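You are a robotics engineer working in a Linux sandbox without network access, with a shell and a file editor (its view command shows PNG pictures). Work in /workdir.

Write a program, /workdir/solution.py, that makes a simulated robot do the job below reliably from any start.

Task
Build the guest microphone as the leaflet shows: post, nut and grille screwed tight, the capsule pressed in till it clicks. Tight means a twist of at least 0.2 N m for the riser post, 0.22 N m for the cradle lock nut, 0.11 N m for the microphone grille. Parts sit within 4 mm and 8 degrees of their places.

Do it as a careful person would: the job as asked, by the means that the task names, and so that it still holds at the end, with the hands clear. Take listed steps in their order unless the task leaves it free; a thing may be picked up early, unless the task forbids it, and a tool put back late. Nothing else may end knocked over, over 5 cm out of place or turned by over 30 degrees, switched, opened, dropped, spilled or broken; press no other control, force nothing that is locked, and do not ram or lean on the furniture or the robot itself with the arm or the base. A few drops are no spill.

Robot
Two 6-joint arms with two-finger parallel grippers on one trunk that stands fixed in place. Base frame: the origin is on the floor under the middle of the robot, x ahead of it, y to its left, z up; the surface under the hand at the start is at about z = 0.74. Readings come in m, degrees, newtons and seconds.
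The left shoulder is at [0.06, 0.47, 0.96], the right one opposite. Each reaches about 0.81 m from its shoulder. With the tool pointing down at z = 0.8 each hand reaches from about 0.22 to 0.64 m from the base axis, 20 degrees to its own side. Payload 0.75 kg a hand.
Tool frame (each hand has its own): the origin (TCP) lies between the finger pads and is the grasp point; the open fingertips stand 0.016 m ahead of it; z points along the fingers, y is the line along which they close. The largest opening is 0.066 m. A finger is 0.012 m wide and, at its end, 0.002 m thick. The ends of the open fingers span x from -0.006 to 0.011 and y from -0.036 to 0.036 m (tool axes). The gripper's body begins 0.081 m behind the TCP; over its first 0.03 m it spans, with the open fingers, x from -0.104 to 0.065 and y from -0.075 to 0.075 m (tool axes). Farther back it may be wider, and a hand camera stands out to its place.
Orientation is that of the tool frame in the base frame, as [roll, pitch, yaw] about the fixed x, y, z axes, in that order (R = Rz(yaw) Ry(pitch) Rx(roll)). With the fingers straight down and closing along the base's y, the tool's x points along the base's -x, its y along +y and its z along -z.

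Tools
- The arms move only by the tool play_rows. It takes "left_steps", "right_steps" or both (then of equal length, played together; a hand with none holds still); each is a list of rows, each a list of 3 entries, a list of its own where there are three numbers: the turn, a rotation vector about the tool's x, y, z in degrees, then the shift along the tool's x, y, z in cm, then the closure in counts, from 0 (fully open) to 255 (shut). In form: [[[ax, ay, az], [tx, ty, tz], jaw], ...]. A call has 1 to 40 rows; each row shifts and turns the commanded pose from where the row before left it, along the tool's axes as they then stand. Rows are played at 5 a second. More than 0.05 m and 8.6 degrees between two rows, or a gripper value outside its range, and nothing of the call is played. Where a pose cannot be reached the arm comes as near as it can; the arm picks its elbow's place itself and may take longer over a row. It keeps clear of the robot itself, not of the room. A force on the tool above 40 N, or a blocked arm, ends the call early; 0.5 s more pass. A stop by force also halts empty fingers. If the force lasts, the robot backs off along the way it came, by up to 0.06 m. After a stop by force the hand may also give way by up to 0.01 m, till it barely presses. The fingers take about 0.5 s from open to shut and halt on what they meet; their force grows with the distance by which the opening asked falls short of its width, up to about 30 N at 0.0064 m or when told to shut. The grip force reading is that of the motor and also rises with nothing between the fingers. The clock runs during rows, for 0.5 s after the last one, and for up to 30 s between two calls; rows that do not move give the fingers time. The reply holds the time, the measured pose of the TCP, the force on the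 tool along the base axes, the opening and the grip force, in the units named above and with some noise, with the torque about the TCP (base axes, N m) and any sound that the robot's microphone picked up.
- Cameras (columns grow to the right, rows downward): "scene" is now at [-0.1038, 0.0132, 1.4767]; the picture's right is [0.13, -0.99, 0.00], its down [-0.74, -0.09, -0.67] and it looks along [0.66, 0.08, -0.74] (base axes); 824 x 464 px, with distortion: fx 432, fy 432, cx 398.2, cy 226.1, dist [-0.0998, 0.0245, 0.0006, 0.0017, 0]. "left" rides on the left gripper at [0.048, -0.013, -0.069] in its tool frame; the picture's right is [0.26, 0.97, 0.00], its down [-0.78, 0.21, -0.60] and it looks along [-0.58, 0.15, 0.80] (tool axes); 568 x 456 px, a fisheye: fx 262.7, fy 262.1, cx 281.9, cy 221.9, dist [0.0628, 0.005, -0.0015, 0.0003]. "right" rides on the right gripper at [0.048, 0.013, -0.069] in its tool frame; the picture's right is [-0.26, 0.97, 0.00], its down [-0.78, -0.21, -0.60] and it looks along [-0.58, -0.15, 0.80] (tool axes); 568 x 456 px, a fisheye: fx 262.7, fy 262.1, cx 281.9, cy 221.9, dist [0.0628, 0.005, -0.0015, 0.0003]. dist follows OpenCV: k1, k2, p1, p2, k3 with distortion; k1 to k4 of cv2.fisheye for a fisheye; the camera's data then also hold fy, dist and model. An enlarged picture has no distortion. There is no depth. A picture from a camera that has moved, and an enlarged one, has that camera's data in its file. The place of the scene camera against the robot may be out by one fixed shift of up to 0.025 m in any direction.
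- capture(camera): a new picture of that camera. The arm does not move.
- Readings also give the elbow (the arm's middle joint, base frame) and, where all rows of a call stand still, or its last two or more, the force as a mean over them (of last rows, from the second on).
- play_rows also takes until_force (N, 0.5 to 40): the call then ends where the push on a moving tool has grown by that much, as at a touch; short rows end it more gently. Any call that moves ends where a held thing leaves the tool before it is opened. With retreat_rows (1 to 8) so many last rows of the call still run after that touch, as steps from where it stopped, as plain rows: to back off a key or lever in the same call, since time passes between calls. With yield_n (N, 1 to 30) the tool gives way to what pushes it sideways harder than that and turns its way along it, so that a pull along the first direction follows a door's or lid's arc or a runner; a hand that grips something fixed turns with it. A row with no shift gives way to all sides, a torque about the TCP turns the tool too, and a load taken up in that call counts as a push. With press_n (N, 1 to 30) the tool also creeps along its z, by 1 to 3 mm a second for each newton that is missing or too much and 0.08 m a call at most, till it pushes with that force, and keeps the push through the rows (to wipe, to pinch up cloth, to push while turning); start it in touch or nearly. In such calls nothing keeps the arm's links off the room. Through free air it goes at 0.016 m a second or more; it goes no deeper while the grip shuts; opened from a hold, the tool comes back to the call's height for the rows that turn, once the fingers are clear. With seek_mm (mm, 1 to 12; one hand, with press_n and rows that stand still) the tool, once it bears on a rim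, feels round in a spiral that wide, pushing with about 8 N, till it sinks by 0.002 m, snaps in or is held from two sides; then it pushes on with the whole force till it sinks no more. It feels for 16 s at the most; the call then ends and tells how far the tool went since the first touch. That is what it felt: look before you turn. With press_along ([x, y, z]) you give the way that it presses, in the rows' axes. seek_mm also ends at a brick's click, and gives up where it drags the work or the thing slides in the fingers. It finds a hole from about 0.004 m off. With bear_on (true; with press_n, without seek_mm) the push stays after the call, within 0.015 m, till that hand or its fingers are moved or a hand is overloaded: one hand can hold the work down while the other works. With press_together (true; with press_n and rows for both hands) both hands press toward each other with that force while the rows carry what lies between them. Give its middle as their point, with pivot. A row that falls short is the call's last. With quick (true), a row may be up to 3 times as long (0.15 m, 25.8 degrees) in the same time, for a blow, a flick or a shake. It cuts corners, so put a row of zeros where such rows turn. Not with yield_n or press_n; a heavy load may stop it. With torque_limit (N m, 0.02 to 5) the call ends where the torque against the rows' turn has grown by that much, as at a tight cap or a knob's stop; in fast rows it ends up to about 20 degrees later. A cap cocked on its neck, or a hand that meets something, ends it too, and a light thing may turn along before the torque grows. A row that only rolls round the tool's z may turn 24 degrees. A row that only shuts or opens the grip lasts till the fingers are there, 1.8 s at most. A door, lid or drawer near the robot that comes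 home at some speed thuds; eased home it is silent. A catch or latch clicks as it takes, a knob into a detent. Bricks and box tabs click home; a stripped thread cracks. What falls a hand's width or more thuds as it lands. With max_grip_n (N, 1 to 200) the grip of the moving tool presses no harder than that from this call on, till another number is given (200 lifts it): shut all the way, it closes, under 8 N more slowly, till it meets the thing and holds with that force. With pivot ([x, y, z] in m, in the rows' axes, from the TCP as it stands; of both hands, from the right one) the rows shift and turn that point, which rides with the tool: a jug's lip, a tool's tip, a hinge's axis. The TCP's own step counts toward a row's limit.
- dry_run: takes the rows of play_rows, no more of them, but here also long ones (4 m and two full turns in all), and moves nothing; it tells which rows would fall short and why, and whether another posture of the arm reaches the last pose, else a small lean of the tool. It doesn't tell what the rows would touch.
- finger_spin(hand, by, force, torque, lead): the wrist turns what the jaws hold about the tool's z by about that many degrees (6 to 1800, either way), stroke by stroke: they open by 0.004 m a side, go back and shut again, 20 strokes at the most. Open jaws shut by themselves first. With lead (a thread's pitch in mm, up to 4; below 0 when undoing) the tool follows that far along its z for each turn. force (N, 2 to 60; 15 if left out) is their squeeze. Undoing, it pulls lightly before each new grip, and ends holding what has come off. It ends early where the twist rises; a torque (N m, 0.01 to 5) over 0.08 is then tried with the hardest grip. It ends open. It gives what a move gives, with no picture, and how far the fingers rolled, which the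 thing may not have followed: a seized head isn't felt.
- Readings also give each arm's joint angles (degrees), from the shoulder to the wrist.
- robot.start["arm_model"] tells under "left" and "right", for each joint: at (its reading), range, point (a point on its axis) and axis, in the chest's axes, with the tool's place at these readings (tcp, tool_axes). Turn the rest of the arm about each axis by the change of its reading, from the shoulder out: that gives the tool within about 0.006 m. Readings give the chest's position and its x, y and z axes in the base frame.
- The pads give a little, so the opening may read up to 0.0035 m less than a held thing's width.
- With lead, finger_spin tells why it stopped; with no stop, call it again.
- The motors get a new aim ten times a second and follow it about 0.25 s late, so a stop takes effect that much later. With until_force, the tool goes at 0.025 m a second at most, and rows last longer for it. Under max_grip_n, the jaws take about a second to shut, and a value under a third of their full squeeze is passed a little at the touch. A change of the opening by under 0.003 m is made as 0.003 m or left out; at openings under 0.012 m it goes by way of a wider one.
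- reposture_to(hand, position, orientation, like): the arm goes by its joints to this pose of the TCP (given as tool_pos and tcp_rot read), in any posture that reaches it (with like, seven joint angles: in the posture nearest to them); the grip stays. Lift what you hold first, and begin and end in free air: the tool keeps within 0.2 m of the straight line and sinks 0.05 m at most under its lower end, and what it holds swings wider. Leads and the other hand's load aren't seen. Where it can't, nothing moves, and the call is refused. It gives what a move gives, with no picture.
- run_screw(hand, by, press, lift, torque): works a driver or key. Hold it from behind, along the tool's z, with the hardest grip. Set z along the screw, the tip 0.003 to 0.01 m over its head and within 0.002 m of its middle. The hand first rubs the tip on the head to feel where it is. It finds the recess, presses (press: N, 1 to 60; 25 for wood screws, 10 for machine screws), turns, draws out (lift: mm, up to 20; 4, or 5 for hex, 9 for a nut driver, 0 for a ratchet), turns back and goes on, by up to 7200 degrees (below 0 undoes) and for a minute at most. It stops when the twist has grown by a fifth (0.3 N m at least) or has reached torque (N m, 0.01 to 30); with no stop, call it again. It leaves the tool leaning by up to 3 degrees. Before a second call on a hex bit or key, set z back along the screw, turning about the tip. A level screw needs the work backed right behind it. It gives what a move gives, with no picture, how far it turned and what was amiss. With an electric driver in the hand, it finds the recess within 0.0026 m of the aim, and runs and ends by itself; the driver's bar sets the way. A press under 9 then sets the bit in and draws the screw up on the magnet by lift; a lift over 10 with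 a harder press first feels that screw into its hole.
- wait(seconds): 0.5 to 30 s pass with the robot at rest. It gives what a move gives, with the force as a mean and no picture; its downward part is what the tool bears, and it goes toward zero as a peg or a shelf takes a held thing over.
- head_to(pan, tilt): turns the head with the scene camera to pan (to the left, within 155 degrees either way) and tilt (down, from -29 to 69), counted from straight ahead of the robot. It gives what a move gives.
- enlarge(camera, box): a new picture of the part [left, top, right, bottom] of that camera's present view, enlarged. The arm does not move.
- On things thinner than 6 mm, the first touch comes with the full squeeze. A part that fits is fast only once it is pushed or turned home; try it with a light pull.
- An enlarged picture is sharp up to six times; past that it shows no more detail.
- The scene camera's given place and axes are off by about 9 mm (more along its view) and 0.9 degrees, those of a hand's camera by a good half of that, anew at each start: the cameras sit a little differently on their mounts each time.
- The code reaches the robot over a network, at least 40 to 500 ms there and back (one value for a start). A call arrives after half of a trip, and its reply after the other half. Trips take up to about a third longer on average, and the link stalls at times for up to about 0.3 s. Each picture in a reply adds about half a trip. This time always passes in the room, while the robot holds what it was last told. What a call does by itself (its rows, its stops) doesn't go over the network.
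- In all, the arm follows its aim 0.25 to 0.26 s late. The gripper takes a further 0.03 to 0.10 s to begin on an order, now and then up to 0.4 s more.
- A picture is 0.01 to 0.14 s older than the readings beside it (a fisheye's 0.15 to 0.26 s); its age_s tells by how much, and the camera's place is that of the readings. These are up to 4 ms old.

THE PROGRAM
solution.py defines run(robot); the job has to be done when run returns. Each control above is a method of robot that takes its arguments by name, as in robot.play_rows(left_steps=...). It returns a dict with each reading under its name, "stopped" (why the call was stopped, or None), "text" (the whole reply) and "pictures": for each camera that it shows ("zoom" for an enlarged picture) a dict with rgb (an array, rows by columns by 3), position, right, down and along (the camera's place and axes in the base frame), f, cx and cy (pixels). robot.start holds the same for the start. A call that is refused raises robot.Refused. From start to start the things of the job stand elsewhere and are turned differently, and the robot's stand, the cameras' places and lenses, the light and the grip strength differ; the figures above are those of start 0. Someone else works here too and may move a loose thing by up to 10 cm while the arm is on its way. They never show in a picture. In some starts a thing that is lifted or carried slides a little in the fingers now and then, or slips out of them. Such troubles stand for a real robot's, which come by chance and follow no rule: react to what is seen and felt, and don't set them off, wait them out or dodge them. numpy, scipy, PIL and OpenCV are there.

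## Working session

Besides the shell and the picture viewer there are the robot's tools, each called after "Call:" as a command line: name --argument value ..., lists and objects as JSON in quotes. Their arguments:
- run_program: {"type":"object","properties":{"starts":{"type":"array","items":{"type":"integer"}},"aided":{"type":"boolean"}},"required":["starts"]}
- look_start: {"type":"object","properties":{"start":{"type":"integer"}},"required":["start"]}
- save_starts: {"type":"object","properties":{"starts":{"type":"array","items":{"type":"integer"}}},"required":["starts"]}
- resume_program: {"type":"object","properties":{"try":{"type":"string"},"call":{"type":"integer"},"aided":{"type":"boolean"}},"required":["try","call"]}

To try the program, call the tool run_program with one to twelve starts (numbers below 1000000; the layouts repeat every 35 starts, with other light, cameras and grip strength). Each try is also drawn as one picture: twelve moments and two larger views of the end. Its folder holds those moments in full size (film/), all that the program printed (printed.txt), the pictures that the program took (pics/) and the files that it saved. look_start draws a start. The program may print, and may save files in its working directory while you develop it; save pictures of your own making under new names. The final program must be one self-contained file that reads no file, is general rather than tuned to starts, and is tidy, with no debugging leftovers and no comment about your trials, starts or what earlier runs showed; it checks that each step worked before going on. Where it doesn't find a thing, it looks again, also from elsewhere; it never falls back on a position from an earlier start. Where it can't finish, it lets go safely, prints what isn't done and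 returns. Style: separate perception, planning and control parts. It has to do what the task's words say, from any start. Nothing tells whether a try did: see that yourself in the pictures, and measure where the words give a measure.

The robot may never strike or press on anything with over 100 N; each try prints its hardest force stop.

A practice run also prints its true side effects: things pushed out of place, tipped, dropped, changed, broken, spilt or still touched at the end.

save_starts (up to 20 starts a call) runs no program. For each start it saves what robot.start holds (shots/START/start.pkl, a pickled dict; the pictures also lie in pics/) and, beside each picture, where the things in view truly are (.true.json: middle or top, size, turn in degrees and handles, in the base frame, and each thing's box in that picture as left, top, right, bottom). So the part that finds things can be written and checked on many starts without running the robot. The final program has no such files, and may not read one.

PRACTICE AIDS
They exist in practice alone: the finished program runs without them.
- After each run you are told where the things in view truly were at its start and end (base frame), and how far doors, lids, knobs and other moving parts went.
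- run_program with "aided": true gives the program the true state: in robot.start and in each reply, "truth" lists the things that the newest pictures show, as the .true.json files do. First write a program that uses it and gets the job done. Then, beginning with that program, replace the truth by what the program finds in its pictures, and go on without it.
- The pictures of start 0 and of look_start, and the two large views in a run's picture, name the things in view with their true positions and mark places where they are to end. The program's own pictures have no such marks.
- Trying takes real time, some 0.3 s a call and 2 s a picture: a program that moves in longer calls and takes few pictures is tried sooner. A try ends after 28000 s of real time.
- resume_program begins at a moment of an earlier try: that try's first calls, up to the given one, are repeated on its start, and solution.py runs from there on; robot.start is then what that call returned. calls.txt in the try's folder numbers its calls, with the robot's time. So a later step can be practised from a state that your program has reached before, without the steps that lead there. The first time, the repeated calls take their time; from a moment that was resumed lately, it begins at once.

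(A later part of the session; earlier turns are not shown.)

```bash
cd /workdir; cat dev/src/a_head.py dev/src/b_geometry.py dev/src/c_models.py
```

```text
"""Builds the guest microphone with two arms and three cameras.

The file has five parts: geometry, the models of the parts and of the robot,
perception, planning and control. The job itself comes last.

Lengths are in metres and angles in degrees, save the drawings of the parts,
which are in millimetres. The frame of all world poses is the base frame as
pinned to the parts board, whose top is the plane z = BOARD_Z.
"""
import heapq
import itertools
from collections import Counter
from functools import cache, cached_property

import cv2
import numpy as np
from scipy.spatial import ConvexHull, cKDTree
from scipy.spatial.transform import Rotation

cv2.setNumThreads(1)


# =============================================================================
# Geometry
# =============================================================================

MM = 0.001
UP = np.array([0.0, 0.0, 1.0])


def unit(v):
    return v / (np.linalg.norm(v, axis=-1, keepdims=True) + 1e-12)


def rot_z(angle):
    c, s = np.cos(np.radians(angle)), np.sin(np.radians(angle))
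    return np.array([[c, -s, 0], [s, c, 0], [0, 0, 1.0]])


def rot_y(angle):
    c, s = np.cos(np.radians(angle)), np.sin(np.radians(angle))
    return np.array([[c, 0, s], [0, 1.0, 0], [-s, 0, c]])


def rot_vec(degrees):
    return cv2.Rodrigues(np.radians(np.asarray(degrees, float)))[0]


def vec_of(rotation):
    return Rotation.from_matrix(rotation).as_rotvec(degrees=True)


def rot_between(a, b):
    """The smallest rotation that takes the direction a to the direction b."""
    return rot_vec(unit(np.cross(a, b)) * angle_between(a, b))


def angle_between(a, b):
    return np.degrees(np.arctan2(np.linalg.norm(np.cross(a, b)), np.dot(a, b)))


def azimuth(v):
    return np.degrees(np.arctan2(v[1], v[0]))


def wrap(angle, period=360.0):
    return (angle + period / 2) % period - period / 2


def make_pose(place=(0, 0, 0), rotation=None):
    pose = np.eye(4)
    pose[:3, 3] = place
    if rotation is not None:
        pose[:3, :3] = rotation
    return pose


def inverse(pose):
    return make_pose(-pose[:3, :3].T @ pose[:3, 3], pose[:3, :3].T)


def apply(pose, points):
    return np.asarray(points) @ pose[:3, :3].T + pose[:3, 3]


def shifted(pose, by):
    return make_pose(pose[:3, 3] + by, pose[:3, :3])


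def turned(pose, rotation, about):
    return make_pose(about + rotation @ (pose[:3, 3] - about), rotation @ pose[:3, :3])


def nudged(pose, twist):
    """The pose moved by a twist: a shift, then a turn about its origin, in world axes."""
    return make_pose(pose[:3, 3] + twist[:3], rot_vec(twist[3:]) @ pose[:3, :3])


def twist_between(a, b):
    return np.r_[b[:3, 3] - a[:3, 3], vec_of(b[:3, :3] @ a[:3, :3].T)]


def spread(shift, turn):
    """Standard deviations of a twist from those of its shift (mm) and turn (degrees)."""
    return np.r_[np.ones(3) * shift * MM, np.ones(3) * turn]


def spread_about(frame, origin, deviation):
    """The covariance of a twist about an origin, from its standard deviations in another frame."""
    axes = frame[:3, :3]
    lever = np.radians(np.cross(axes.T, origin - frame[:3, 3])).T
    root = np.block([[axes, lever], [0 * axes, axes]]) * deviation
    return root @ root.T


class Lathe:
    """A solid of revolution about a line parallel to z.

    The profile runs over the underside outward, up the flank and over the top
    inward, in rows of (radius, height, crease). A crease counts as an edge even
    where it is no silhouette.
    """

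    def __init__(self, profile, at=(0, 0)):
        profile = np.array(profile, float)
        self.r, self.z, self.crease = profile[:, 0] * MM, profile[:, 1] * MM, profile[:, 2]
        self.origin = np.array([at[0], at[1], 0]) * MM
        self.dr, self.dz = np.diff(self.r), np.diff(self.z)
        self.length = np.hypot(self.dr, self.dz)
        self.nr, self.nz = self.dz / self.length, -self.dr / self.length

    def corners(self, count=12):
        phi = np.arange(count) * 2 * np.pi / count
        ring = np.c_[np.cos(phi), np.sin(phi), 0 * phi]
        return (self.r[:, None, None] * ring + self.z[:, None, None] * UP).reshape(-1, 3) + self.origin

    def surface(self, step):
        counts = np.ceil(self.length / step).astype(int)
        k, along = np.repeat(np.arange(len(counts)), counts), fractions(counts)
        along -= 0.5 / counts[k]
        r, z = self.r[k] + along * self.dr[k], self.z[k] + along * self.dz[k]
        counts = np.ceil(2 * np.pi * r / step + 0.1).astype(int)
        r, z, phi = np.repeat(r, counts), np.repeat(z, counts), 2 * np.pi * fractions(counts)
        return np.c_[r * np.cos(phi), r * np.sin(phi), z] + self.origin

    def outline(self, eye, step):
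        """Points, tangents, weights and small offsets into the open of the edges seen from eye."""
        eye = eye - self.origin
        away, facing = np.hypot(eye[0], eye[1]) + 1e-9, np.arctan2(eye[1], eye[0])
        level = self.nr * self.r[:-1] - self.nz * (eye[2] - self.z[:-1])

        counts = np.where(self.r[1:-1] > 0, np.ceil(2 * np.pi * self.r[1:-1] / step).clip(16, 200), 0).astype(int)
        k = np.repeat(np.arange(1, len(self.r) - 1), counts)
        phi = 2 * np.pi * fractions(counts)
        front = [self.nr[j] * away * np.cos(phi) > level[j] for j in (k - 1, k)]
        convex = self.dr[k - 1] * self.dz[k] >= self.dz[k - 1] * self.dr[k]
        weight = np.where(front[0] & front[1], self.crease[k], (front[0] != front[1]) & convex)
        rim = np.c_[self.r[k], self.z[k], phi, np.sign(self.nr[k - 1] + self.nr[k]), weight, 0 * k + 1, 0 * k, 0 * k]

        cosine = level / (self.nr * away + 1e-12)
        counts = np.where((abs(cosine) < 1) & (self.nr > 0), np.round(self.length / step + 0.3), 0).astype(int)
        k, along = np.repeat(np.arange(len(counts)), counts), fractions(counts)
        flanks = [np.c_[self.r[k] + along * self.dr[k], self.z[k] + along * self.dz[k], side * np.arccos(cosine[k]),
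                        0 * k + 1, 0 * k + 1, 0 * k, -self.nz[k], self.nr[k]] for side in (1, -1)]

        r, z, phi, out, weight, t_round, t_out, t_up = np.vstack([rim[rim[:, 4] > 0]] + flanks).T[:, :, None]
        radial = np.c_[np.cos(phi + facing), np.sin(phi + facing), 0 * phi]
        tangent = t_round * radial[:, [1, 0, 2]] * [-1, 1, 0] + t_out * radial + t_up * UP
        return self.origin + r * radial + z * UP, tangent, weight[:, 0], 0.25 * MM * out * radial

    def depth(self, eye, rays):
        """For each ray the share of its length at which it first meets the solid."""
        eye = eye - self.origin
        x, y, z = rays.T[:, :, None]
        flat = abs(self.dz) < 1e-7
        with np.errstate(all="ignore"):
            t = (self.z[:-1][flat] - eye[2]) / z
            r = np.hypot(eye[0] + t * x, eye[1] + t * y)
            hits = [np.where((r - self.r[:-1][flat]) * (r - self.r[1:][flat]) <= 0, t, np.inf)]
            slope, low, high = (self.dr[~flat] / self.dz[~flat]), self.z[:-1][~flat], self.z[1:][~flat]
            r = self.r[:-1][~flat] + slope * (eye[2] - low)
            a = x * x + y * y - (slope * z) ** 2
            b = eye[0] * x + eye[1] * y - r * slope * z
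            root = np.sqrt(b * b - a * (eye[0] ** 2 + eye[1] ** 2 - r * r))
            for t in ((-b - root) / a, (-b + root) / a):
                hits.append(np.where((eye[2] + t * z - low) * (eye[2] + t * z - high) <= 0, t, np.inf))
        hits = np.hstack(hits)
        return np.where(hits > 0, hits, np.inf).min(axis=1)


class Hull:
    """A convex solid given by its corners; its edges count with the given weight."""

    def __init__(self, corners, weight=1.0):
        self.points, self.weight = np.array(corners, float) * MM, weight
        hull = ConvexHull(self.points)
        self.planes, self.faces = np.unique(hull.equations.round(7), axis=0), self.points[hull.simplices]
        edges = [(*np.delete(face, j), i, other) for i, face in enumerate(hull.simplices)
                 for j, other in enumerate(hull.neighbors[i])
                 if other > i and hull.equations[i, :3] @ hull.equations[other, :3] < 0.99]
        edges = np.array(edges)
        self.ends, self.sides = self.points[edges[:, :2]], hull.equations[edges[:, 2:]]

    def corners(self):
        return self.points

    def surface(self, step):
        count = int(np.ceil(np.ptp(self.points, axis=0).max() / step))
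        shares = [(i, j, count - i - j) for i in range(count + 1) for j in range(count + 1 - i)]
        points = (np.array(shares) @ self.faces).reshape(-1, 3) / count
        return points[np.unique(np.round(points / step * 1.5), axis=0, return_index=True)[1]]

    def outline(self, eye, step):
        ends = self.ends[(self.sides @ np.r_[eye, 1] > 0).any(axis=1) & (self.weight > 0)]
        span = ends[:, 1] - ends[:, 0]
        counts = np.ceil(np.linalg.norm(span, axis=1) / step).clip(1, 200).astype(int)
        k = np.repeat(np.arange(len(counts)), counts)
        points = ends[k, 0] + fractions(counts)[:, None] * span[k]
        return points, unit(span[k]), np.full(len(k), self.weight), 0 * points

    def depth(self, eye, rays):
        rate = rays @ self.planes[:, :3].T
        with np.errstate(all="ignore"):
            t = -(self.planes @ np.r_[eye, 1] + 0.1 * MM) / rate
        enter, leave = np.where(rate < 0, t, 0).max(axis=1), np.where(rate >= 0, t, np.inf).min(axis=1)
        return np.where((enter > 0) & (enter < leave), enter, np.inf)


def fractions(counts):
    """For each count n the middles of n equal pieces of 0..1, all in one array."""
    first = np.repeat(np.cumsum(counts) - counts, counts)
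    return (np.arange(counts.sum()) - first + 0.5) / np.repeat(counts, counts)


def block(x, y, z, weight=1.0):
    return Hull(list(itertools.product(x, y, z)), weight)


class Shape:
    """The solids of one rigid thing."""

    def __init__(self, *solids):
        self.solids = solids
        self.corners = np.vstack([solid.corners() for solid in solids])
        self.low, self.high = self.corners.min(axis=0), self.corners.max(axis=0)
        self.middle = (self.low + self.high) / 2
        self.radius = np.linalg.norm(self.corners - self.middle, axis=1).max()

    @cached_property
    def cloud(self):
        return np.vstack([solid.surface(max(4 * MM, self.radius / 14)) for solid in self.solids])

    @cached_property
    def planes(self):
        """The faces of convex solids that enclose the shape, and where those of each solid begin."""
        hulls = [solid if isinstance(solid, Hull) else Hull(solid.corners(8) * 1.04 / MM) for solid in self.solids]
        return np.vstack([hull.planes for hull in hulls]), np.cumsum([0] + [len(hull.planes) for hull in hulls[:-1]])

    def distance(self, points):
        """A lower bound of each point's distance from the shape, below zero inside it."""
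        planes, firsts = self.planes
        return np.maximum.reduceat(points @ planes[:, :3].T + planes[:, 3], firsts, axis=1).min(axis=1)

    def depth(self, eye, rays):
        offset = self.middle - eye
        near = (unit(rays) @ offset) ** 2 > offset @ offset - (1.05 * self.radius) ** 2
        depth = np.full(len(rays), np.inf)
        if near.any():
            depth[near] = np.min([solid.depth(eye, rays[near]) for solid in self.solids], axis=0)
        return depth


class Body:
    """A shape at a pose in the world, which may ride on a carrier. A camera's mount has no shape."""

    def __init__(self, name, shape, pose, carrier=None):
        self.name, self.shape, self.carrier = name, shape, carrier
        self.pose = pose

    @property
    def pose(self):
        return self.placed(self.offset)

    @pose.setter
    def pose(self, pose):
        self.offset = inverse(self.carrier.pose) @ pose if self.carrier else pose

    def placed(self, offset):
        return self.carrier.pose @ offset if self.carrier else offset

    def ride(self, carrier):
        pose, self.carrier = self.pose, carrier
        self.pose = pose

    def chain(self):
        """The body and all that carry it."""
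        return [self, *self.carrier.chain()] if self.carrier else [self]

    @property
    def place(self):
        return self.pose[:3, 3]

    @property
    def axis(self):
        return self.pose[:3, 2]

    @property
    def middle(self):
        return apply(self.pose, self.shape.middle)

    def depth(self, eye, rays):
        pose = self.pose
        return self.shape.depth((eye - pose[:3, 3]) @ pose[:3, :3], rays @ pose[:3, :3])



# =============================================================================
# Models: the parts, the work place and the robot
# =============================================================================

TABLE_Z, BOARD_Z, FOOT_Z = 0.74, 0.75, 0.772


def tube(bore, radius, height, chamfer, at=(0, 0)):
    return Lathe([(bore, height / 2, 0), (bore, 0, 1), (radius - chamfer, 0, 0), (radius, chamfer, 0),
                  (radius, height - chamfer, 0), (radius - chamfer, height, 0), (bore, height, 1),
                  (bore, height / 2, 0)], at)


def bored_block(half, height, bore):
    return (block((-half, half), (-half, half), (0, height)),
            Lathe([(bore + 1, height, 0), (bore, height, 1), (bore, height - 5, 0)]))


SHAPES = {
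    "board": Shape(block((-160, 160), (-400, 400), (-10, 0))),
    "foot": Shape(Lathe([(0, 0, 0), (72.5, 0, 0), (74.9, 2.5, 0), (74.9, 14.3, 0), (63.8, 21.1, 0.5), (0, 24, 0)]),
                  Lathe([(3.8, 23.8, 0), (3.8, 42.8, 0), (2.6, 44, 0), (0, 44, 0)])),
    "post socket": Shape(*bored_block(20.9, 16, 12)),
    "barrel socket": Shape(*bored_block(24.9, 30, 13.3)),
    "capsule socket": Shape(*bored_block(17.9, 16, 8.2)),
    "washer": Shape(tube(4.25, 16.85, 9, 0.5)),
    "post": Shape(Lathe([(0, 10, 0), (4.3, 10, 0), (4.3, 0, 1), (10.4, 0, 0), (11, 0.6, 0), (11, 55.4, 0),
                         (10.4, 56, 0), (3.7, 56, 1), (3.7, 80.2, 0), (2.9, 81, 0), (0, 81, 0)])),
    "cradle": Shape(tube(4.15, 11.85, 11, 0.3), tube(16.95, 22.4, 18, 0.3, (56, 0)),
                    Lathe([(0, 0, 0), (20, 0, 0), (20, 8.9, 1), (0, 8.9, 0)], (-50, 0)),
                    block((8, 37), (-6.8, 6.8), (0, 8.9)), block((-35, -8), (-6.8, 6.8), (0, 8.9))),
    "nut": Shape(Lathe([(4, 6, 0), (4, 0, 1), (7.5, 0, 0), (7.5, 4.5, 0), (12.7, 4.5, 0), (12.7, 13, 1), (4, 13, 1),
                        (4, 6, 0)])),
    "bush": Shape(Lathe([(12.8, 12, 0), (12.8, 0, 1), (14.8, 0, 0), (15.4, 0.6, 0), (15.4, 16, 0), (20.8, 16, 0),
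                         (21.4, 16.6, 0), (21.4, 24.4, 0), (20.8, 25, 0), (12.8, 25, 1), (12.8, 12, 0)])),
    "barrel": Shape(Lathe([(0, 0, 0), (11.1, 0, 0), (12.2, 1.1, 0), (12.2, 54, 0), (17.3, 54, 0), (18.35, 55, 0),
                           (18.35, 61, 0), (17.3, 62, 0), (15.85, 62, 0), (15.85, 107.2, 0), (14.7, 108.3, 0),
                           (12.8, 108.3, 1), (12.8, 118, 1), (7.4, 118, 1), (7.4, 108, 0), (0, 108, 0)])),
    "flag": Shape(*bored_block(24.9, 32, 16.6)),
    "ring": Shape(tube(16.35, 19.9, 11, 0.4)),
    "capsule": Shape(Lathe([(0, 0, 0), (6.7, 0, 0), (7.3, 0.6, 0), (7.3, 8.8, 0), (11.4, 8.8, 1), (11.4, 27.7, 0),
                            (10.1, 29, 0), (0, 29, 0)])),
    "grille": Shape(Lathe([(0, 8, 0), (13, 8, 0), (13, 0, 1), (20.7, 0, 0), (20.7, 11.3, 0), (20.5, 11.5, 0),
                           (20.5, 36, 0), (19, 41, 0), (14, 45.7, 0), (0, 47.3, 0)])),
    "windscreen": Shape(Lathe([(0, 30, 0), (21, 30, 0), (21, 0, 1), (26, 0, 0), (28.9, 2.9, 0), (28.9, 34.3, 0),
                               (26, 43, 0), (19, 48.4, 0), (0, 51.6, 0)])),
}

# The colours of the parts against that of the board: means and spreads of the
# logarithms of red to green, of blue to green and of green.
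RED, TEAL = ((0.6, 0.1, -0.7), (0.2, 0.2, 0.9)), ((-0.55, 0.2, -0.2), (0.25, 0.15, 1.0))
YELLOW, GOLD = ((0.05, -0.75, 0.1), (0.17, 0.35, 0.9)), ((0.12, -0.55, -0.1), (0.13, 0.3, 0.8))
DARK, BRIGHT = ((-0.07, 0.15, -0.8), (0.08, 0.1, 0.55)), ((-0.07, 0.13, 0.1), (0.08, 0.1, 0.7))
TINTS = {"foot": DARK, "flag": TEAL, "bush": RED, "washer": RED, "ring": YELLOW, "cradle": DARK, "barrel": DARK,
         "capsule": GOLD, "windscreen": DARK, "grille": BRIGHT, "nut": DARK, "post": BRIGHT}

# What is fixed to the board, and where it stands from the middle of the board's top (mm).
FIXTURES = {"board": (0, 0), "post socket": (70, 220), "barrel socket": (70, -220), "capsule socket": (-70, -330)}


class Part:
    """How a part is built in.

    Its seat is at a place on its base, and rim is the radius and the height of
    the face on which it may be pressed. Above the seat, it hangs clear of all
    else from the height clear on, fits closely below the height guide, and a
    thread or a catch holds it up at the height stop. A part that does not stay
    round between the fingers is let slide in.
    """

    def __init__(self, base, place, rim, clear, guide=None, stop=0, slides=False):
        self.base, self.place, self.rim, self.slides = base, np.array(place) * MM, np.array(rim) * MM, slides
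        self.clear, self.guide, self.stop = clear * MM, (guide or clear) * MM, stop * MM


# The parts in the order of the leaflet.
PARTS = {
    "washer": Part("foot", (0, 0, 23.5), (11, 9), 20.5),
    "post": Part("foot", (0, 0, 32.5), (8, 56), 11.5, stop=5.5),
    "cradle": Part("post", (0, 0, 56), (9, 11), 25),
    "nut": Part("post", (0, 0, 67), (9, 13), 14, stop=8),
    "bush": Part("cradle", (56, 0, 2), (17, 25), 16, slides=True),
    "barrel": Part("bush", (0, 0, -29), (10, 118), 54),
    "flag": Part("barrel", (0, 0, 62), (22, 32), 56, 46.3),
    "ring": Part("barrel", (0, 0, 94), (18.5, 11), 24, 14.3),
    "capsule": Part("barrel", (0, 0, 109.2), (0, 29), 8.8, stop=1.6),
    "grille": Part("barrel", (0, 0, 108.3), (0, 47), 29.9, 9.7, stop=3.3),
    "windscreen": Part("grille", (0, 0, 11.6), (12, 49.5), 36, 25, slides=True),
}
PITCH = 1.25 * MM
CRADLE_YAW = -90.0

# The parts whose turn about their axis matters, with the angle after which they look the same.
PERIODS = {"cradle": 360, "flag": 90}
REVERSIBLE = ("washer", "flag", "ring")

# The hand frame has the tool's axes, with x = 0 in the middle of the fingertips.
HAND_IN_TOOL = np.array([3.1 * MM, 0, 0.7 * MM, 0, 0.3, 0])
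FULL_GAP = 0.066


class Fingertip(Hull):
    """The wedge of a finger. Only the edges that start at its tip are real."""

    def __init__(self, corners):
        super().__init__(corners)
        real = (self.ends[:, :, 2] > 0).any(axis=1)
        self.ends, self.sides = self.ends[real], self.sides[real]


def finger(side):
    wedge = [(5, 0.1, 15.5), (5, 1, 15.5), (-5, 0.1, 15), (-5, 1, 15), (16, 5.8, -40), (16, 24.9, -38),
             (-29.1, 6.7, -56), (-25, 24, -38)]
    root = [(x, y, z) for y in (8.5, 25)
            for x, z in ((14, -39), (22, -46), (25.5, -57), (22, -82), (-33, -82), (-33, -56))]
    return Shape(Fingertip(np.array(wedge) * [1, side, 1]), Hull(np.array(root) * [1, side, 1], 0))


FINGERS = {side: finger(side) for side in (1, -1)}


def palm(side):
    """The rail, the motor, the camera on its stalk and the housing opposite it."""
    rail = [(x, y * flip, z) for x, y in ((-32, 77), (20, 77), (30, 15)) for flip in (1, -1) for z in (-82, -106)]
    housing = [(x, y, z) for y in (-24, 24)
               for x, z in ((-30, -108), (-74, -100), (-116, -116), (-106, -148), (-30, -146))]
    camera = [(x, y - 13 * side, z) for y in (-12, 12) for x, z in ((25, -92), (36, -76), (52, -63), (65, -78), (54, -92))]
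    return Shape(Hull(rail, 0), block((-32, 24), (-22, 22), (-225, -106), 0), Hull(housing, 0), Hull(camera, 0))


SIDES = {"left": 1, "right": -1}
PALMS = {hand: palm(side) for hand, side in SIDES.items()}
FOREARM = Shape(block((-45, 35), (-32, 32), (-110, 30), 0), block((-22, 22), (-22, 22), (-330, -110), 0))

UPPER_ARM, FOREARM_LENGTH, HAND_LENGTH = np.hypot(0.3, 0.06), 0.3, 0.1997
ELBOW_OFFSET = np.degrees(np.arctan2(0.06, 0.3))
JOINT_LOW = np.array([-170, -100, 20, -165, 13, -165.0])
JOINT_HIGH = np.array([170, 71, 165, 165, 103, 165.0])
AIM_LOW, AIM_HIGH = JOINT_LOW - 2, JOINT_HIGH + [2, -1.1, 2, 2, 2, 2]


def shoulder(hand):
    return np.array([0.06, 0.47 * SIDES[hand], 0.96])


def links(hand, joints):
    """The poses of the forearm (at the wrist) and of the tool for the six joint angles."""
    waist, lift, elbow, roll, pitch, spin = joints
    forearm = rot_z(waist) @ rot_y(lift + elbow)
    wrist = shoulder(hand) + rot_z(waist) @ rot_y(lift + ELBOW_OFFSET)[:, 2] * UPPER_ARM + forearm[:, 2] * FOREARM_LENGTH
    forearm = forearm @ rot_z(roll)
    tool = forearm @ rot_y(pitch) @ rot_z(spin)
    return make_pose(wrist, forearm), make_pose(wrist + tool[:, 2] * HAND_LENGTH, tool)


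def tool_pose(hand, joints):
    return links(hand, joints)[1]


def tool_joints(hand, pose):
    """The joint angles for a tool pose. Out of reach, the elbow comes out straight."""
    wrist = pose[:3, 3] - pose[:3, 2] * HAND_LENGTH - shoulder(hand)
    cosine = (wrist @ wrist - UPPER_ARM ** 2 - FOREARM_LENGTH ** 2) / (2 * UPPER_ARM * FOREARM_LENGTH)
    bend = np.arccos(min(max(cosine, -1), 1))
    lift = np.degrees(np.arctan2(np.hypot(wrist[0], wrist[1]), wrist[2]) - np.arctan2(
        FOREARM_LENGTH * np.sin(bend), UPPER_ARM + FOREARM_LENGTH * np.cos(bend))) - ELBOW_OFFSET
    waist, elbow = azimuth(wrist), np.degrees(bend) + ELBOW_OFFSET
    rest = (rot_z(waist) @ rot_y(lift + elbow)).T @ pose[:3, :3]
    return np.array([waist, lift, elbow, azimuth(rest[:, 2]), angle_between(rest[:, 2], UP),
                     azimuth([-rest[2, 0], rest[2, 1]])])


def joint_margin(joints):
    return np.minimum(joints - JOINT_LOW, JOINT_HIGH - joints).min()


def leaning(place, heading, lean, roll=0.0):
    """A hand pose whose fingers lean from straight down toward a heading."""
    return make_pose(place, rot_z(heading) @ rot_y(180 - lean) @ rot_z(roll))


def finger_bodies(pose, gap, carrier=None):
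    return [Body("finger", shape, pose @ make_pose([0, side * gap / 2, 0]), carrier) for side, shape in FINGERS.items()]


class World:
    """What stands where. A part that is built in rides on its base, and so all of them on the foot."""

    def __init__(self, board_place):
        self.bodies = {name: Body(name, SHAPES[name], make_pose(board_place + np.r_[at, 0] * MM))
                       for name, at in FIXTURES.items()}
        self.built = []

    def __getitem__(self, name):
        return self.bodies[name]

    def __contains__(self, name):
        return name in self.bodies

    def put(self, name, pose):
        self.bodies[name] = Body(name, SHAPES[name], pose)

    def forget(self, name):
        self.bodies.pop(name, None)

    def others(self, *names):
        return [body for name, body in self.bodies.items() if name not in names]

    def loose(self):
        """The names of the parts that are known and not yet built in."""
        return [name for name in PARTS if name in self and name not in self.built]

    def outside(self, points):
        """How far each point lies beyond the edge of the board."""
        board = self["board"]
        return (abs(points - board.place) - board.shape.high)[..., :2].max(axis=-1)

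    def ground(self, points, margin=0.0):
        """The height of the board or the table under each point."""
        return np.where(self.outside(points) < margin, BOARD_Z, TABLE_Z)

    def over_foot(self, points):
        return np.linalg.norm((points - self["foot"].place)[..., :2], axis=-1) < 0.066 if "foot" in self else False

    def likelihood(self, body):
        """How readily a loose part is believed to lie as it does: upright, on the board and in no other thing."""
        cloud = apply(body.pose, body.shape.cloud)
        if any((other.shape.distance(apply(inverse(other.pose), cloud)) < -3 * MM).mean() > 0.15
               for other in self.others("board", body.name)):
            return 0.0
        odd = 0.03 * (body.axis[2] < 0.999) + 0.05 * (body.axis[2] < -0.2)
        return (1 - odd) / (1 + (max(self.outside(body.middle), 0) / 0.16) ** 2)

    def seat(self, name):
        """The pose in which a part belongs."""
        base = self[PARTS[name].base]
        yaw = azimuth(self["cradle"].pose[:, 0]) if name == "flag" else CRADLE_YAW
        return make_pose(apply(base.pose, PARTS[name].place), rot_between(UP, base.axis) @ rot_z(yaw))

    def on_seat(self, name, height=0.0):
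        """The pose of a part at a height right above its seat, turned about its axis as it is."""
        seat = self.seat(name)
        return seat @ make_pose(height * UP, rot_z(azimuth((inverse(seat) @ self[name].pose)[:, 0])))

    def misfit(self, name):
        """How a part lies against its seat: sideways, in height, in tilt and in its turn about the axis."""
        local = inverse(self.seat(name)) @ self[name].pose
        middle = apply(local, SHAPES[name].middle * UP)
        turn = wrap(azimuth(local[:, 0]), PERIODS[name]) if name in PERIODS else 0.0
        return np.hypot(middle[0], middle[1]), local[2, 3], angle_between(local[:3, 2], UP), turn

    def engaged(self, name):
        """Whether a part is far enough on the way to its seat to be guided; at a thread or a catch, also straight."""
        sideways, height, tilt, _ = self.misfit(name)
        part = PARTS[name]
        return sideways < 4 * MM and tilt < (7 if part.stop else 28) and -4 * MM < height < part.guide - 2.5 * MM

    def seated(self, name):
        sideways, height, tilt, _ = self.misfit(name)
        return sideways < 3 * MM and tilt < 4.5 and abs(height) < 2 * MM

    def nominal(self, body):
        """The offset of a body if it sat exactly on its seat, turned as it is. Only built-in parts have one of their own."""
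        if body.name not in self.built:
            return body.offset
        return make_pose(PARTS[body.name].place, rot_z(azimuth(body.offset[:, 0])))

    def build_in(self, name):
        self[name].ride(self[PARTS[name].base])
        self.built.append(name)
        self[name].offset = self.nominal(self[name])

    def play(self):
        """The spreads of the things in the microphone that can shift or turn without a hand on them."""
        play = {"foot": spread([2, 2, 0.01], 0.001), "cradle": spread(0.05, [0.2, 0.2, 2]),
                "bush": spread([0.6, 0.6, 0.1], 0.1), "barrel": spread([0.8, 0.8, 0.2], [0.8, 0.8, 0.01]),
                "flag": spread([0.3, 0.3, 0.1], [0.1, 0.1, 2])}
        return {self[name]: play[name] for name in play if name in self.built or name == "foot" and name in self}


class Grip:
    """Where the fingers may take a part: on the line through x (mm) along its axis, at some heights (mm).

    The first height is the best. headings are the ways that the hand may face
    about that line, by default all. A makeshift grip only serves to move the part.
    A soft part is only pinched, by so many millimetres.
    """

    def __init__(self, width, heights, x=0, headings=range(0, 360, 10), makeshift=False, pinch=0):
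        self.width, self.heights, self.x = width * MM, np.array(heights) * MM, x * MM
        self.headings, self.makeshift, self.pinch = headings, makeshift, pinch * MM


GRIPS = {
    "washer": [Grip(33.7, (7, 9, 11), pinch=4)],
    "post": [Grip(22, (38, 46, 30)), Grip(22, (20, 9), makeshift=True), Grip(7.4, (66,), makeshift=True)],
    "cradle": [Grip(23.7, (8, 10.5), 0, (0, 180, 15, -15, 165, -165))],
    "nut": [Grip(25.4, (10, 12)), Grip(25.4, (5.5,), makeshift=True)],
    "bush": [Grip(42.8, (21.5,), pinch=5), Grip(30.8, (8,), makeshift=True, pinch=5)],
    "barrel": [Grip(31.7, (88, 98, 76))],
    "flag": [Grip(49.8, (18, 25), 0, (0, 90, 180, 270))],
    "ring": [Grip(39.8, (8, 10.5))],
    "capsule": [Grip(22.8, (21, 24)), Grip(22.8, (14,), makeshift=True)],
    "grille": [Grip(41, (22, 30))],
    "windscreen": [Grip(57.8, (22, 29), pinch=8)],
}
# The grips by which a part that is built in is swivelled about its axis.
SWIVEL_GRIPS = {"cradle": [Grip(44.8, (12,), 56), Grip(40, (6,), -50)], "flag": GRIPS["flag"]}
# The grips by which a threaded part is tightened: on its flats, where it has any.
TIGHT_GRIPS = {"post": Grip(20.3, (8,)), "nut": Grip(23.5, (10,)), "grille": Grip(41, (22,))}
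TAIL_GRIP = Grip(24.4, (8,))
GRIP_POINT = np.array([0, 0, 10 * MM])


@cache
def resting_poses(name):
    """The poses in which a part rests on the plane z = 0, the upright one first."""
    shape = SHAPES[name]
    section = np.unique(shape.corners[:, 1:].round(5), axis=0)
    hull, poses = ConvexHull(section), []
    for (first, last), (y, z, offset) in zip(hull.simplices, hull.equations):
        along = (section[[first, last]] - shape.middle[1:]) @ [-z, y]
        if y > -1e-6 and along.min() < -MM < MM < along.max() and np.ptp(along) > 5.5 * MM:
            tip = rot_y(angle_between([0, y, z], -UP)) @ rot_z(-90 if y > 1e-6 else 0)
            middle = tip @ shape.middle
            poses.append(make_pose([-middle[0], -middle[1], -offset], tip))
    return sorted((pose for pose in poses if pose[2, 2] > -0.99 or name not in REVERSIBLE), key=lambda pose: -pose[2, 2])
```

```bash
cd /workdir; cat dev/src/j_postures.py dev/src/k_arm.py
```

```text
# =============================================================================
# Planning: postures for watching, turning, holding and pressing
# =============================================================================

FINGERTIP = np.array([4 * MM, 0, 15.5 * MM])


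def park_joints(arm):
    """Where an arm hides nothing from the head."""
    return arm.model.joints(leaning([0.30, 0.42 * SIDES[arm.hand], 1.07], 0, 0))


def watch_joints(arm, world):
    """Where an idle arm waits: off to its side, with its camera on the microphone."""
    heading = -50 * SIDES[arm.hand]
    return arm.model.joints(leaning(world["foot"].place + rot_z(heading) @ [-0.30, 0, 0.23], heading, 40))


def vantages(arm):
    """Joint angles at which a hand's camera sees its side of the board in various ways."""
    side = SIDES[arm.hand]
    for x, y, turn, lean, roll in ((0.40, 0.20, 0, 0, 0), (0.47, 0.10, 0, 30, 0), (0.38, 0.26, 0, 0, 70),
                                   (0.45, 0.08, -30, 40, 0), (0.50, 0.18, 30, 35, 0), (0.42, 0.16, 0, 10, -60),
                                   (0.50, 0.40, 0, 15, 0)):
        place = np.array([x, side * y, 0.95])
        yield arm.model.joints(leaning(place, azimuth(place - shoulder(arm.hand)) + side * turn, lean, roll))


def way_out(room, pose, gap):
    """The pose to which an open hand best backs off from a grasp."""
    options = []
    for back, rise in ((45, 15), (45, 0), (25, 35), (0, 50), (30, 0)):
        shift = (rise * UP - back * pose[:3, 2]) * MM
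        path = [room.arm.model.joints(shifted(pose, share * shift)) for share in (0.15, 0.35, 0.65, 1)]
        least = min(room.clearance(joints, gap, 2 * MM) for joints in path)
        feasible = min(map(joint_margin, path)) > 0 and abs(path[-1] - path[0]).max() < 50
        options.append((least - (not feasible), -len(options), shifted(pose, shift)))
    return max(options, key=lambda option: option[:2])[2]


class Orbit:
    """The headings, from first to last clockwise, over which a leaning hand can turn an upright part."""

    def __init__(self, arm, lean, first, last):
        self.arm, self.lean, self.first, self.last = arm, lean, first, last

    @property
    def span(self):
        return self.first - self.last

    def pose(self, point, heading):
        return leaning(point, heading, self.lean) @ make_pose(-GRIP_POINT)

    def steps(self):
        """The headings at the start and the end of each small step of a stroke."""
        headings = np.linspace(self.first, self.last, int(self.span / 6) + 1)
        return zip(headings, headings[1:])

    def arc(self, point, start, end):
        headings = np.linspace(start, end, int(abs(end - start) / 5) + 2)[1:]
        return [self.arm.model.joints(self.pose(point, heading)) for heading in headings]


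def plan_orbit(rooms, points, opening, leans, span, least=2.5 * MM):
    """The orbit about some points of an axis at the first lean that allows the span, else the widest one."""
    best = None
    for lean, room in itertools.product(leans, rooms):
        arm, run, last = room.arm, [], None
        for heading in azimuth(points[0] - shoulder(arm.hand)) + np.arange(100, -101, -5):
            stops = [arm.model.joints(Orbit(arm, lean, 0, 0).pose(point, heading)) for point in points]
            free = all(joint_margin(joints) > 3 and room.clearance(joints, opening, 2 * least) > least for joints in stops)
            run = [] if not free else run + [heading] if run and abs(stops[0] - last).max() < 18 else [heading]
            last = stops[0]
            if run and (best is None or run[0] - run[-1] > best.span):
                best = Orbit(arm, lean, run[0], run[-1])
        if best and best.span >= span:
            spare = (best.span - span) / 2
            return Orbit(arm, lean, best.first - spare, best.last + spare)
    if best is None or best.span < 20:
        raise Trouble("no hand has room to turn the part")
    return best


def plan_press(rooms, point, gap):
    """The arm and the hand pose with which the fingertips, a gap apart, best press down about a point."""
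    options = []
    for room, lean, turn in itertools.product(rooms, range(0, 71, 5), (0, 15, -15, 30, -30)):
        pose = leaning(point, azimuth(point - shoulder(room.arm.hand)) + turn, lean) @ make_pose(-FINGERTIP)
        stops = reachable(room.arm, pose, HOVER)
        if stops and room.clearance(stops[0], gap, 4 * MM) > 0.5 * MM:
            options.append((lean / 30 + abs(turn) / 20 + 6 / (min(map(joint_margin, stops)) + 2), room.arm, pose))
    if not options:
        raise Trouble("no hand has room to press on the part")
    return min(options, key=lambda option: option[0])[1:]


def plan_hold(rooms, point, opening):
    """The arm and the hand pose that best take hold of an upright stem from the side."""
    options = []
    for room, lean, turn, roll in itertools.product(rooms, range(60, 96, 5), range(-80, 81, 10), (0, 180)):
        pose = leaning(point, azimuth(point - shoulder(room.arm.hand)) + turn, lean, roll) @ make_pose(-GRIP_POINT)
        stops = [room.arm.model.joints(pose @ make_pose(-back * UP)) for back in (0, 0.02, 0.045)]
        margin = min(map(joint_margin, stops))
        if margin > 3 and abs(stops[-1] - stops[0]).max() < 50:
            clearance = min(room.clearance(joints, opening, 0.015) for joints in stops)
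            if clearance > 1.5 * MM:
                options.append((6 / (margin + 2) + 6 * MM / clearance + SIDES[room.arm.hand] * turn / 200, room.arm, pose))
    if not options:
        raise Trouble("no hand has room to hold the barrel")
    return min(options, key=lambda option: option[0])[1:]


# =============================================================================
# Control: one arm
# =============================================================================

FIRM, TIGHT, SNUG, LIGHT = 34, 28, 14, 9


class Trouble(Exception):
    """A step has not worked."""


class Slip(Trouble):
    """What a hand held has left it."""


class Link:
    """Passes calls on to the robot, and the readings of each reply to both arms."""

    def __init__(self, robot):
        self.robot, self.sounds = robot, []
        self.arms = {hand: Arm(self, hand, robot.start) for hand in SIDES}

    def call(self, control, **arguments):
        try:
            reply = getattr(self.robot, control)(**arguments)
        except self.robot.Refused as refusal:
            raise Trouble(f"{control} was refused: {refusal}") from refusal
        self.sounds += [line for line in reply["text"].splitlines() if line.startswith("heard")]
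        for arm in self.arms.values():
            if arm.hand + "_tool_pos" in reply:
                arm.read(reply)
        return reply

    def heard(self, *sounds):
        return any(sound in line for sound in sounds for line in self.sounds)


class Arm:
    """Moves a hand to true poses, against the friction and the sag of its joints.

    A joint comes to rest short of its aim by a slowly changing bias, plus its
    play on the side that it last came from.
    """

    PLAY = np.array([0.08, 0.6, 0.18, 0.08, 0.1, 0.08])
    STIFFNESS = np.array([43, 280, 227, 10.4, 37, 10.4])
    MOST_BIAS = np.array([2, 2, 2, 8, 4, 8.0])
    REVERSAL = np.array([0.05, 0.12, 0.08, 0.2, 0.12, 0.2])

    def __init__(self, link, hand, start):
        self.link, self.hand, self.model = link, hand, Calibration(hand)
        self.eye = Body(hand + " camera", None, np.eye(4))
        self.jaw, self.held, self.steadying, self.failures = 0, None, False, Counter()
        self.read(start)
        self.aim, self.bias, self.side = self.joints.copy(), np.zeros(6), np.zeros(6)

    def read(self, reply):
        rotation = Rotation.from_euler("xyz", reply[self.hand + "_tcp_rot"], degrees=True).as_matrix()
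        self.tool = make_pose(reply[self.hand + "_tool_pos"], rotation)
        self.joints = tool_joints(self.hand, self.tool)
        self.gap, self.squeeze = reply[self.hand + "_finger_gap"], reply[self.hand + "_finger_force"]
        self.force, self.moment = np.array(reply[self.hand + "_ft_force"]), np.array(reply[self.hand + "_moment"])
        self.update()

    def update(self, keep_load=False):
        """Puts the camera where the calibration has it. The load goes along, or stays where it was seen."""
        load = self.held.pose if self.held and keep_load else None
        self.pose = self.model.pose(self.joints)
        self.eye.pose = self.pose @ self.model.camera
        if load is not None:
            self.held.pose = load

    @property
    def in_hand(self):
        return self.model.camera @ self.held.offset

    def torque(self, point):
        """The clockwise torque that the hand exerts about the vertical through a point."""
        return (self.moment + np.cross(self.pose[:3, 3] - point, self.force))[2]

    def twist(self, point):
        """The same torque for a hand that comes from above, reckoned also from what the last joint bears."""
        return (self.torque(point) + self.moment @ self.pose[:3, 2] / min(self.pose[2, 2], -0.5)) / 2

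    def play(self, aims, rest=1, **options):
        """Plays one row for each aim of the joints, then some rows at rest."""
        aims = [*aims, *[aims[-1] if len(aims) else self.aim] * rest]
        rows, last = [], self.aim
        for aim in aims:
            count = int(np.ceil(self.stride(last, aim) / 1.1 + 1e-6))
            for share in np.arange(count):
                before, after = (last + (aim - last) * (share + k) / count for k in (0, 1))
                step = inverse(tool_pose(self.hand, before)) @ tool_pose(self.hand, after)
                rows.append(([vec_of(step[:3, :3]).tolist(), (100 * step[:3, 3]).tolist(), self.jaw], after))
            last = aim
        for first in range(0, len(rows), 40):
            steps, reached = zip(*rows[first:first + 40])
            reply = self.link.call("play_rows", **{self.hand + "_steps": list(steps)}, **options)
            self.aim = reached[-1]
            if reply["stopped"] or "out of reach" in reply["text"]:
                self.aim = self.joints.copy()
                if "left the tool" in reply["text"]:
                    if self.held:
                        raise Slip(f"the {self.drop().name} left the {self.hand} hand")
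                    nearest = np.argmin([abs(aim - self.joints).sum() for aim in aims])
                    return self.play(aims[nearest + 1:] or aims[-1:], 0, **options)
                if reply["stopped"] or self.stride(self.joints, aims[-1]) > 0.5:
                    raise Trouble(f"the {self.hand} arm was stopped: {reply['stopped'] or 'out of reach'}")
                return

    def stride(self, before, after):
        """The size of a step of the joints, in rows at full speed."""
        twist = twist_between(tool_pose(self.hand, before), tool_pose(self.hand, after))
        return max(np.linalg.norm(twist[:3]) / 0.04, np.linalg.norm(twist[3:]) / 7.5, abs(after - before).max() / 12)

    def follow(self, path, speed=1.0, learn=1.0, pause=0, rest=1, push=0.0, **options):
        """Goes along a path of joint angles, easing in and out, after a pause of some rows.

        learn is the share of the miss at the end that is put down to bias. push
        is added to the aims, for pressing on something.
        """
        path = np.array([self.joints, *path])
        path = np.vstack([np.linspace(a, b, int(abs(b - a).max() / 5) + 2)[:-1] for a, b in zip(path, path[1:])]
                         + [path[-1]])
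        along = np.cumsum([0] + [self.stride(a, b) + 1e-9 for a, b in zip(path, path[1:])])
        count = int(np.ceil(along[-1] / speed + 1))
        ramp = np.minimum(np.minimum(np.arange(count), np.arange(count)[::-1]) + 1, 2.5)
        marks = np.cumsum(ramp) / ramp.sum() * along[-1]
        aims, last = [self.aim] * pause, self.joints
        for joints in np.array([np.interp(marks, along, column) for column in path.T]).T:
            self.side = np.clip(self.side + (joints - last) / self.REVERSAL, -1, 1)
            aims.append(np.clip(joints + self.bias + self.PLAY * self.side + push, AIM_LOW, AIM_HIGH))
            last = joints
        self.play(aims, rest, **options)
        self.bias = np.clip(self.bias + learn * (path[-1] - self.joints), -self.MOST_BIAS, self.MOST_BIAS)

    def relax(self):
        """Takes any push off what the hand touches."""
        self.follow([self.joints], learn=0)

    def effort(self, force, torque=(0, 0, 0), point=None):
        """By how much the aims must lead the joints for the hand to exert a force at a point, and a torque."""
        pose = self.pose
        point = pose[:3, 3] if point is None else point
        twists = np.array([twist_between(pose, self.model.pose(self.joints + step)) for step in 0.01 * np.eye(6)])
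        turns = twists[:, 3:] / 0.01
        shifts = np.degrees(twists[:, :3] / 0.01) + np.cross(turns, point - pose[:3, 3])
        return np.degrees((shifts @ force + turns @ torque) / self.STIFFNESS)

    def line(self, start, end):
        """The joint angles along a straight move of the hand."""
        twist = twist_between(start, end)
        count = int(max(np.linalg.norm(twist[:3]) / 0.01, np.linalg.norm(twist[3:]) / 3)) + 1
        return [self.model.joints(nudged(start, twist * (k + 1) / count)) for k in range(count)]

    def glide(self, pose, speed=0.4, **options):
        self.follow(self.line(self.pose, pose), speed, **options)

    def miss(self, pose, point=(0, 0, 0)):
        """How far a point of the hand lies off from where the pose has it: sideways, and in height."""
        off = apply(self.pose, point) - apply(pose, point)
        return np.hypot(off[0], off[1]), off[2]

    def settle(self, pose, sideways=0.5 * MM, height=1.0 * MM, point=(0, 0, 0), tries=8):
        """Corrects the hand till it stands at the pose. Tells whether it does."""
        for _ in range(tries):
            off, above = self.miss(pose, point)
            if off < sideways and abs(above) < height:
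                return True
            self.glide(pose, learn=0.6)
        return False

    def lower(self, pose, start, end, step, point):
        """Goes down in steps between two heights above a pose, till it is held up. Returns the height reached."""
        for height in np.linspace(start, end, int(np.ceil((start - end) / step - 0.01)) + 1)[1:]:
            self.glide(shifted(pose, height * UP), 0.3, learn=0)
            if self.miss(pose, point)[1] - height > 6 * MM:
                break
        return self.miss(pose, point)[1]

    def feel(self, pose, rim, point):
        """Circles ever wider on a rim with a light push, till the load sinks in. Returns the height reached."""
        middle = shifted(pose, (rim - 6 * MM) * UP)
        for radius in (1.2 * MM, 2.4 * MM, 3.6 * MM):
            if self.miss(pose, point)[1] < rim - 3.5 * MM:
                break
            circle = [shifted(middle, rot_z(angle) @ [radius, 0, 0]) for angle in range(0, 361, 45)]
            self.follow([self.model.joints(each) for each in (*circle, middle)], 0.05, learn=0)
        return self.miss(pose, point)[1]

    def open(self, gap=FULL_GAP, rest=3):
        """Asks for an opening, and gives the fingers some rows of time."""
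        self.jaw = int(np.clip(255 * (1 - gap / FULL_GAP), 0, 255))
        if rest:
            self.play([], rest, max_grip_n=200)

    def shut(self, force=FIRM):
        self.jaw = 255
        self.play([], 5, max_grip_n=force)

    @property
    def opening(self):
        """The widest that the fingers are or will be."""
        return max(self.gap, FULL_GAP * (1 - self.jaw / 255))

    def take(self, body):
        """Notes that a part is now between the fingers."""
        self.held = body
        body.ride(self.eye)

    def drop(self):
        body, self.held = self.held, None
        if body:
            body.ride(None)
        return body

    def bodies(self, joints=None):
        """The hand and the forearm, as they stand or at other joint angles."""
        forearm, pose = self.model.links(self.joints if joints is None else joints)
        carrier = self.eye if joints is None else None
        pose = pose if carrier is None else self.eye.pose @ inverse(self.model.camera)
        return [*finger_bodies(pose, self.gap, carrier), Body("palm", PALMS[self.hand], pose, carrier),
                Body("forearm", FOREARM, forearm)]
```

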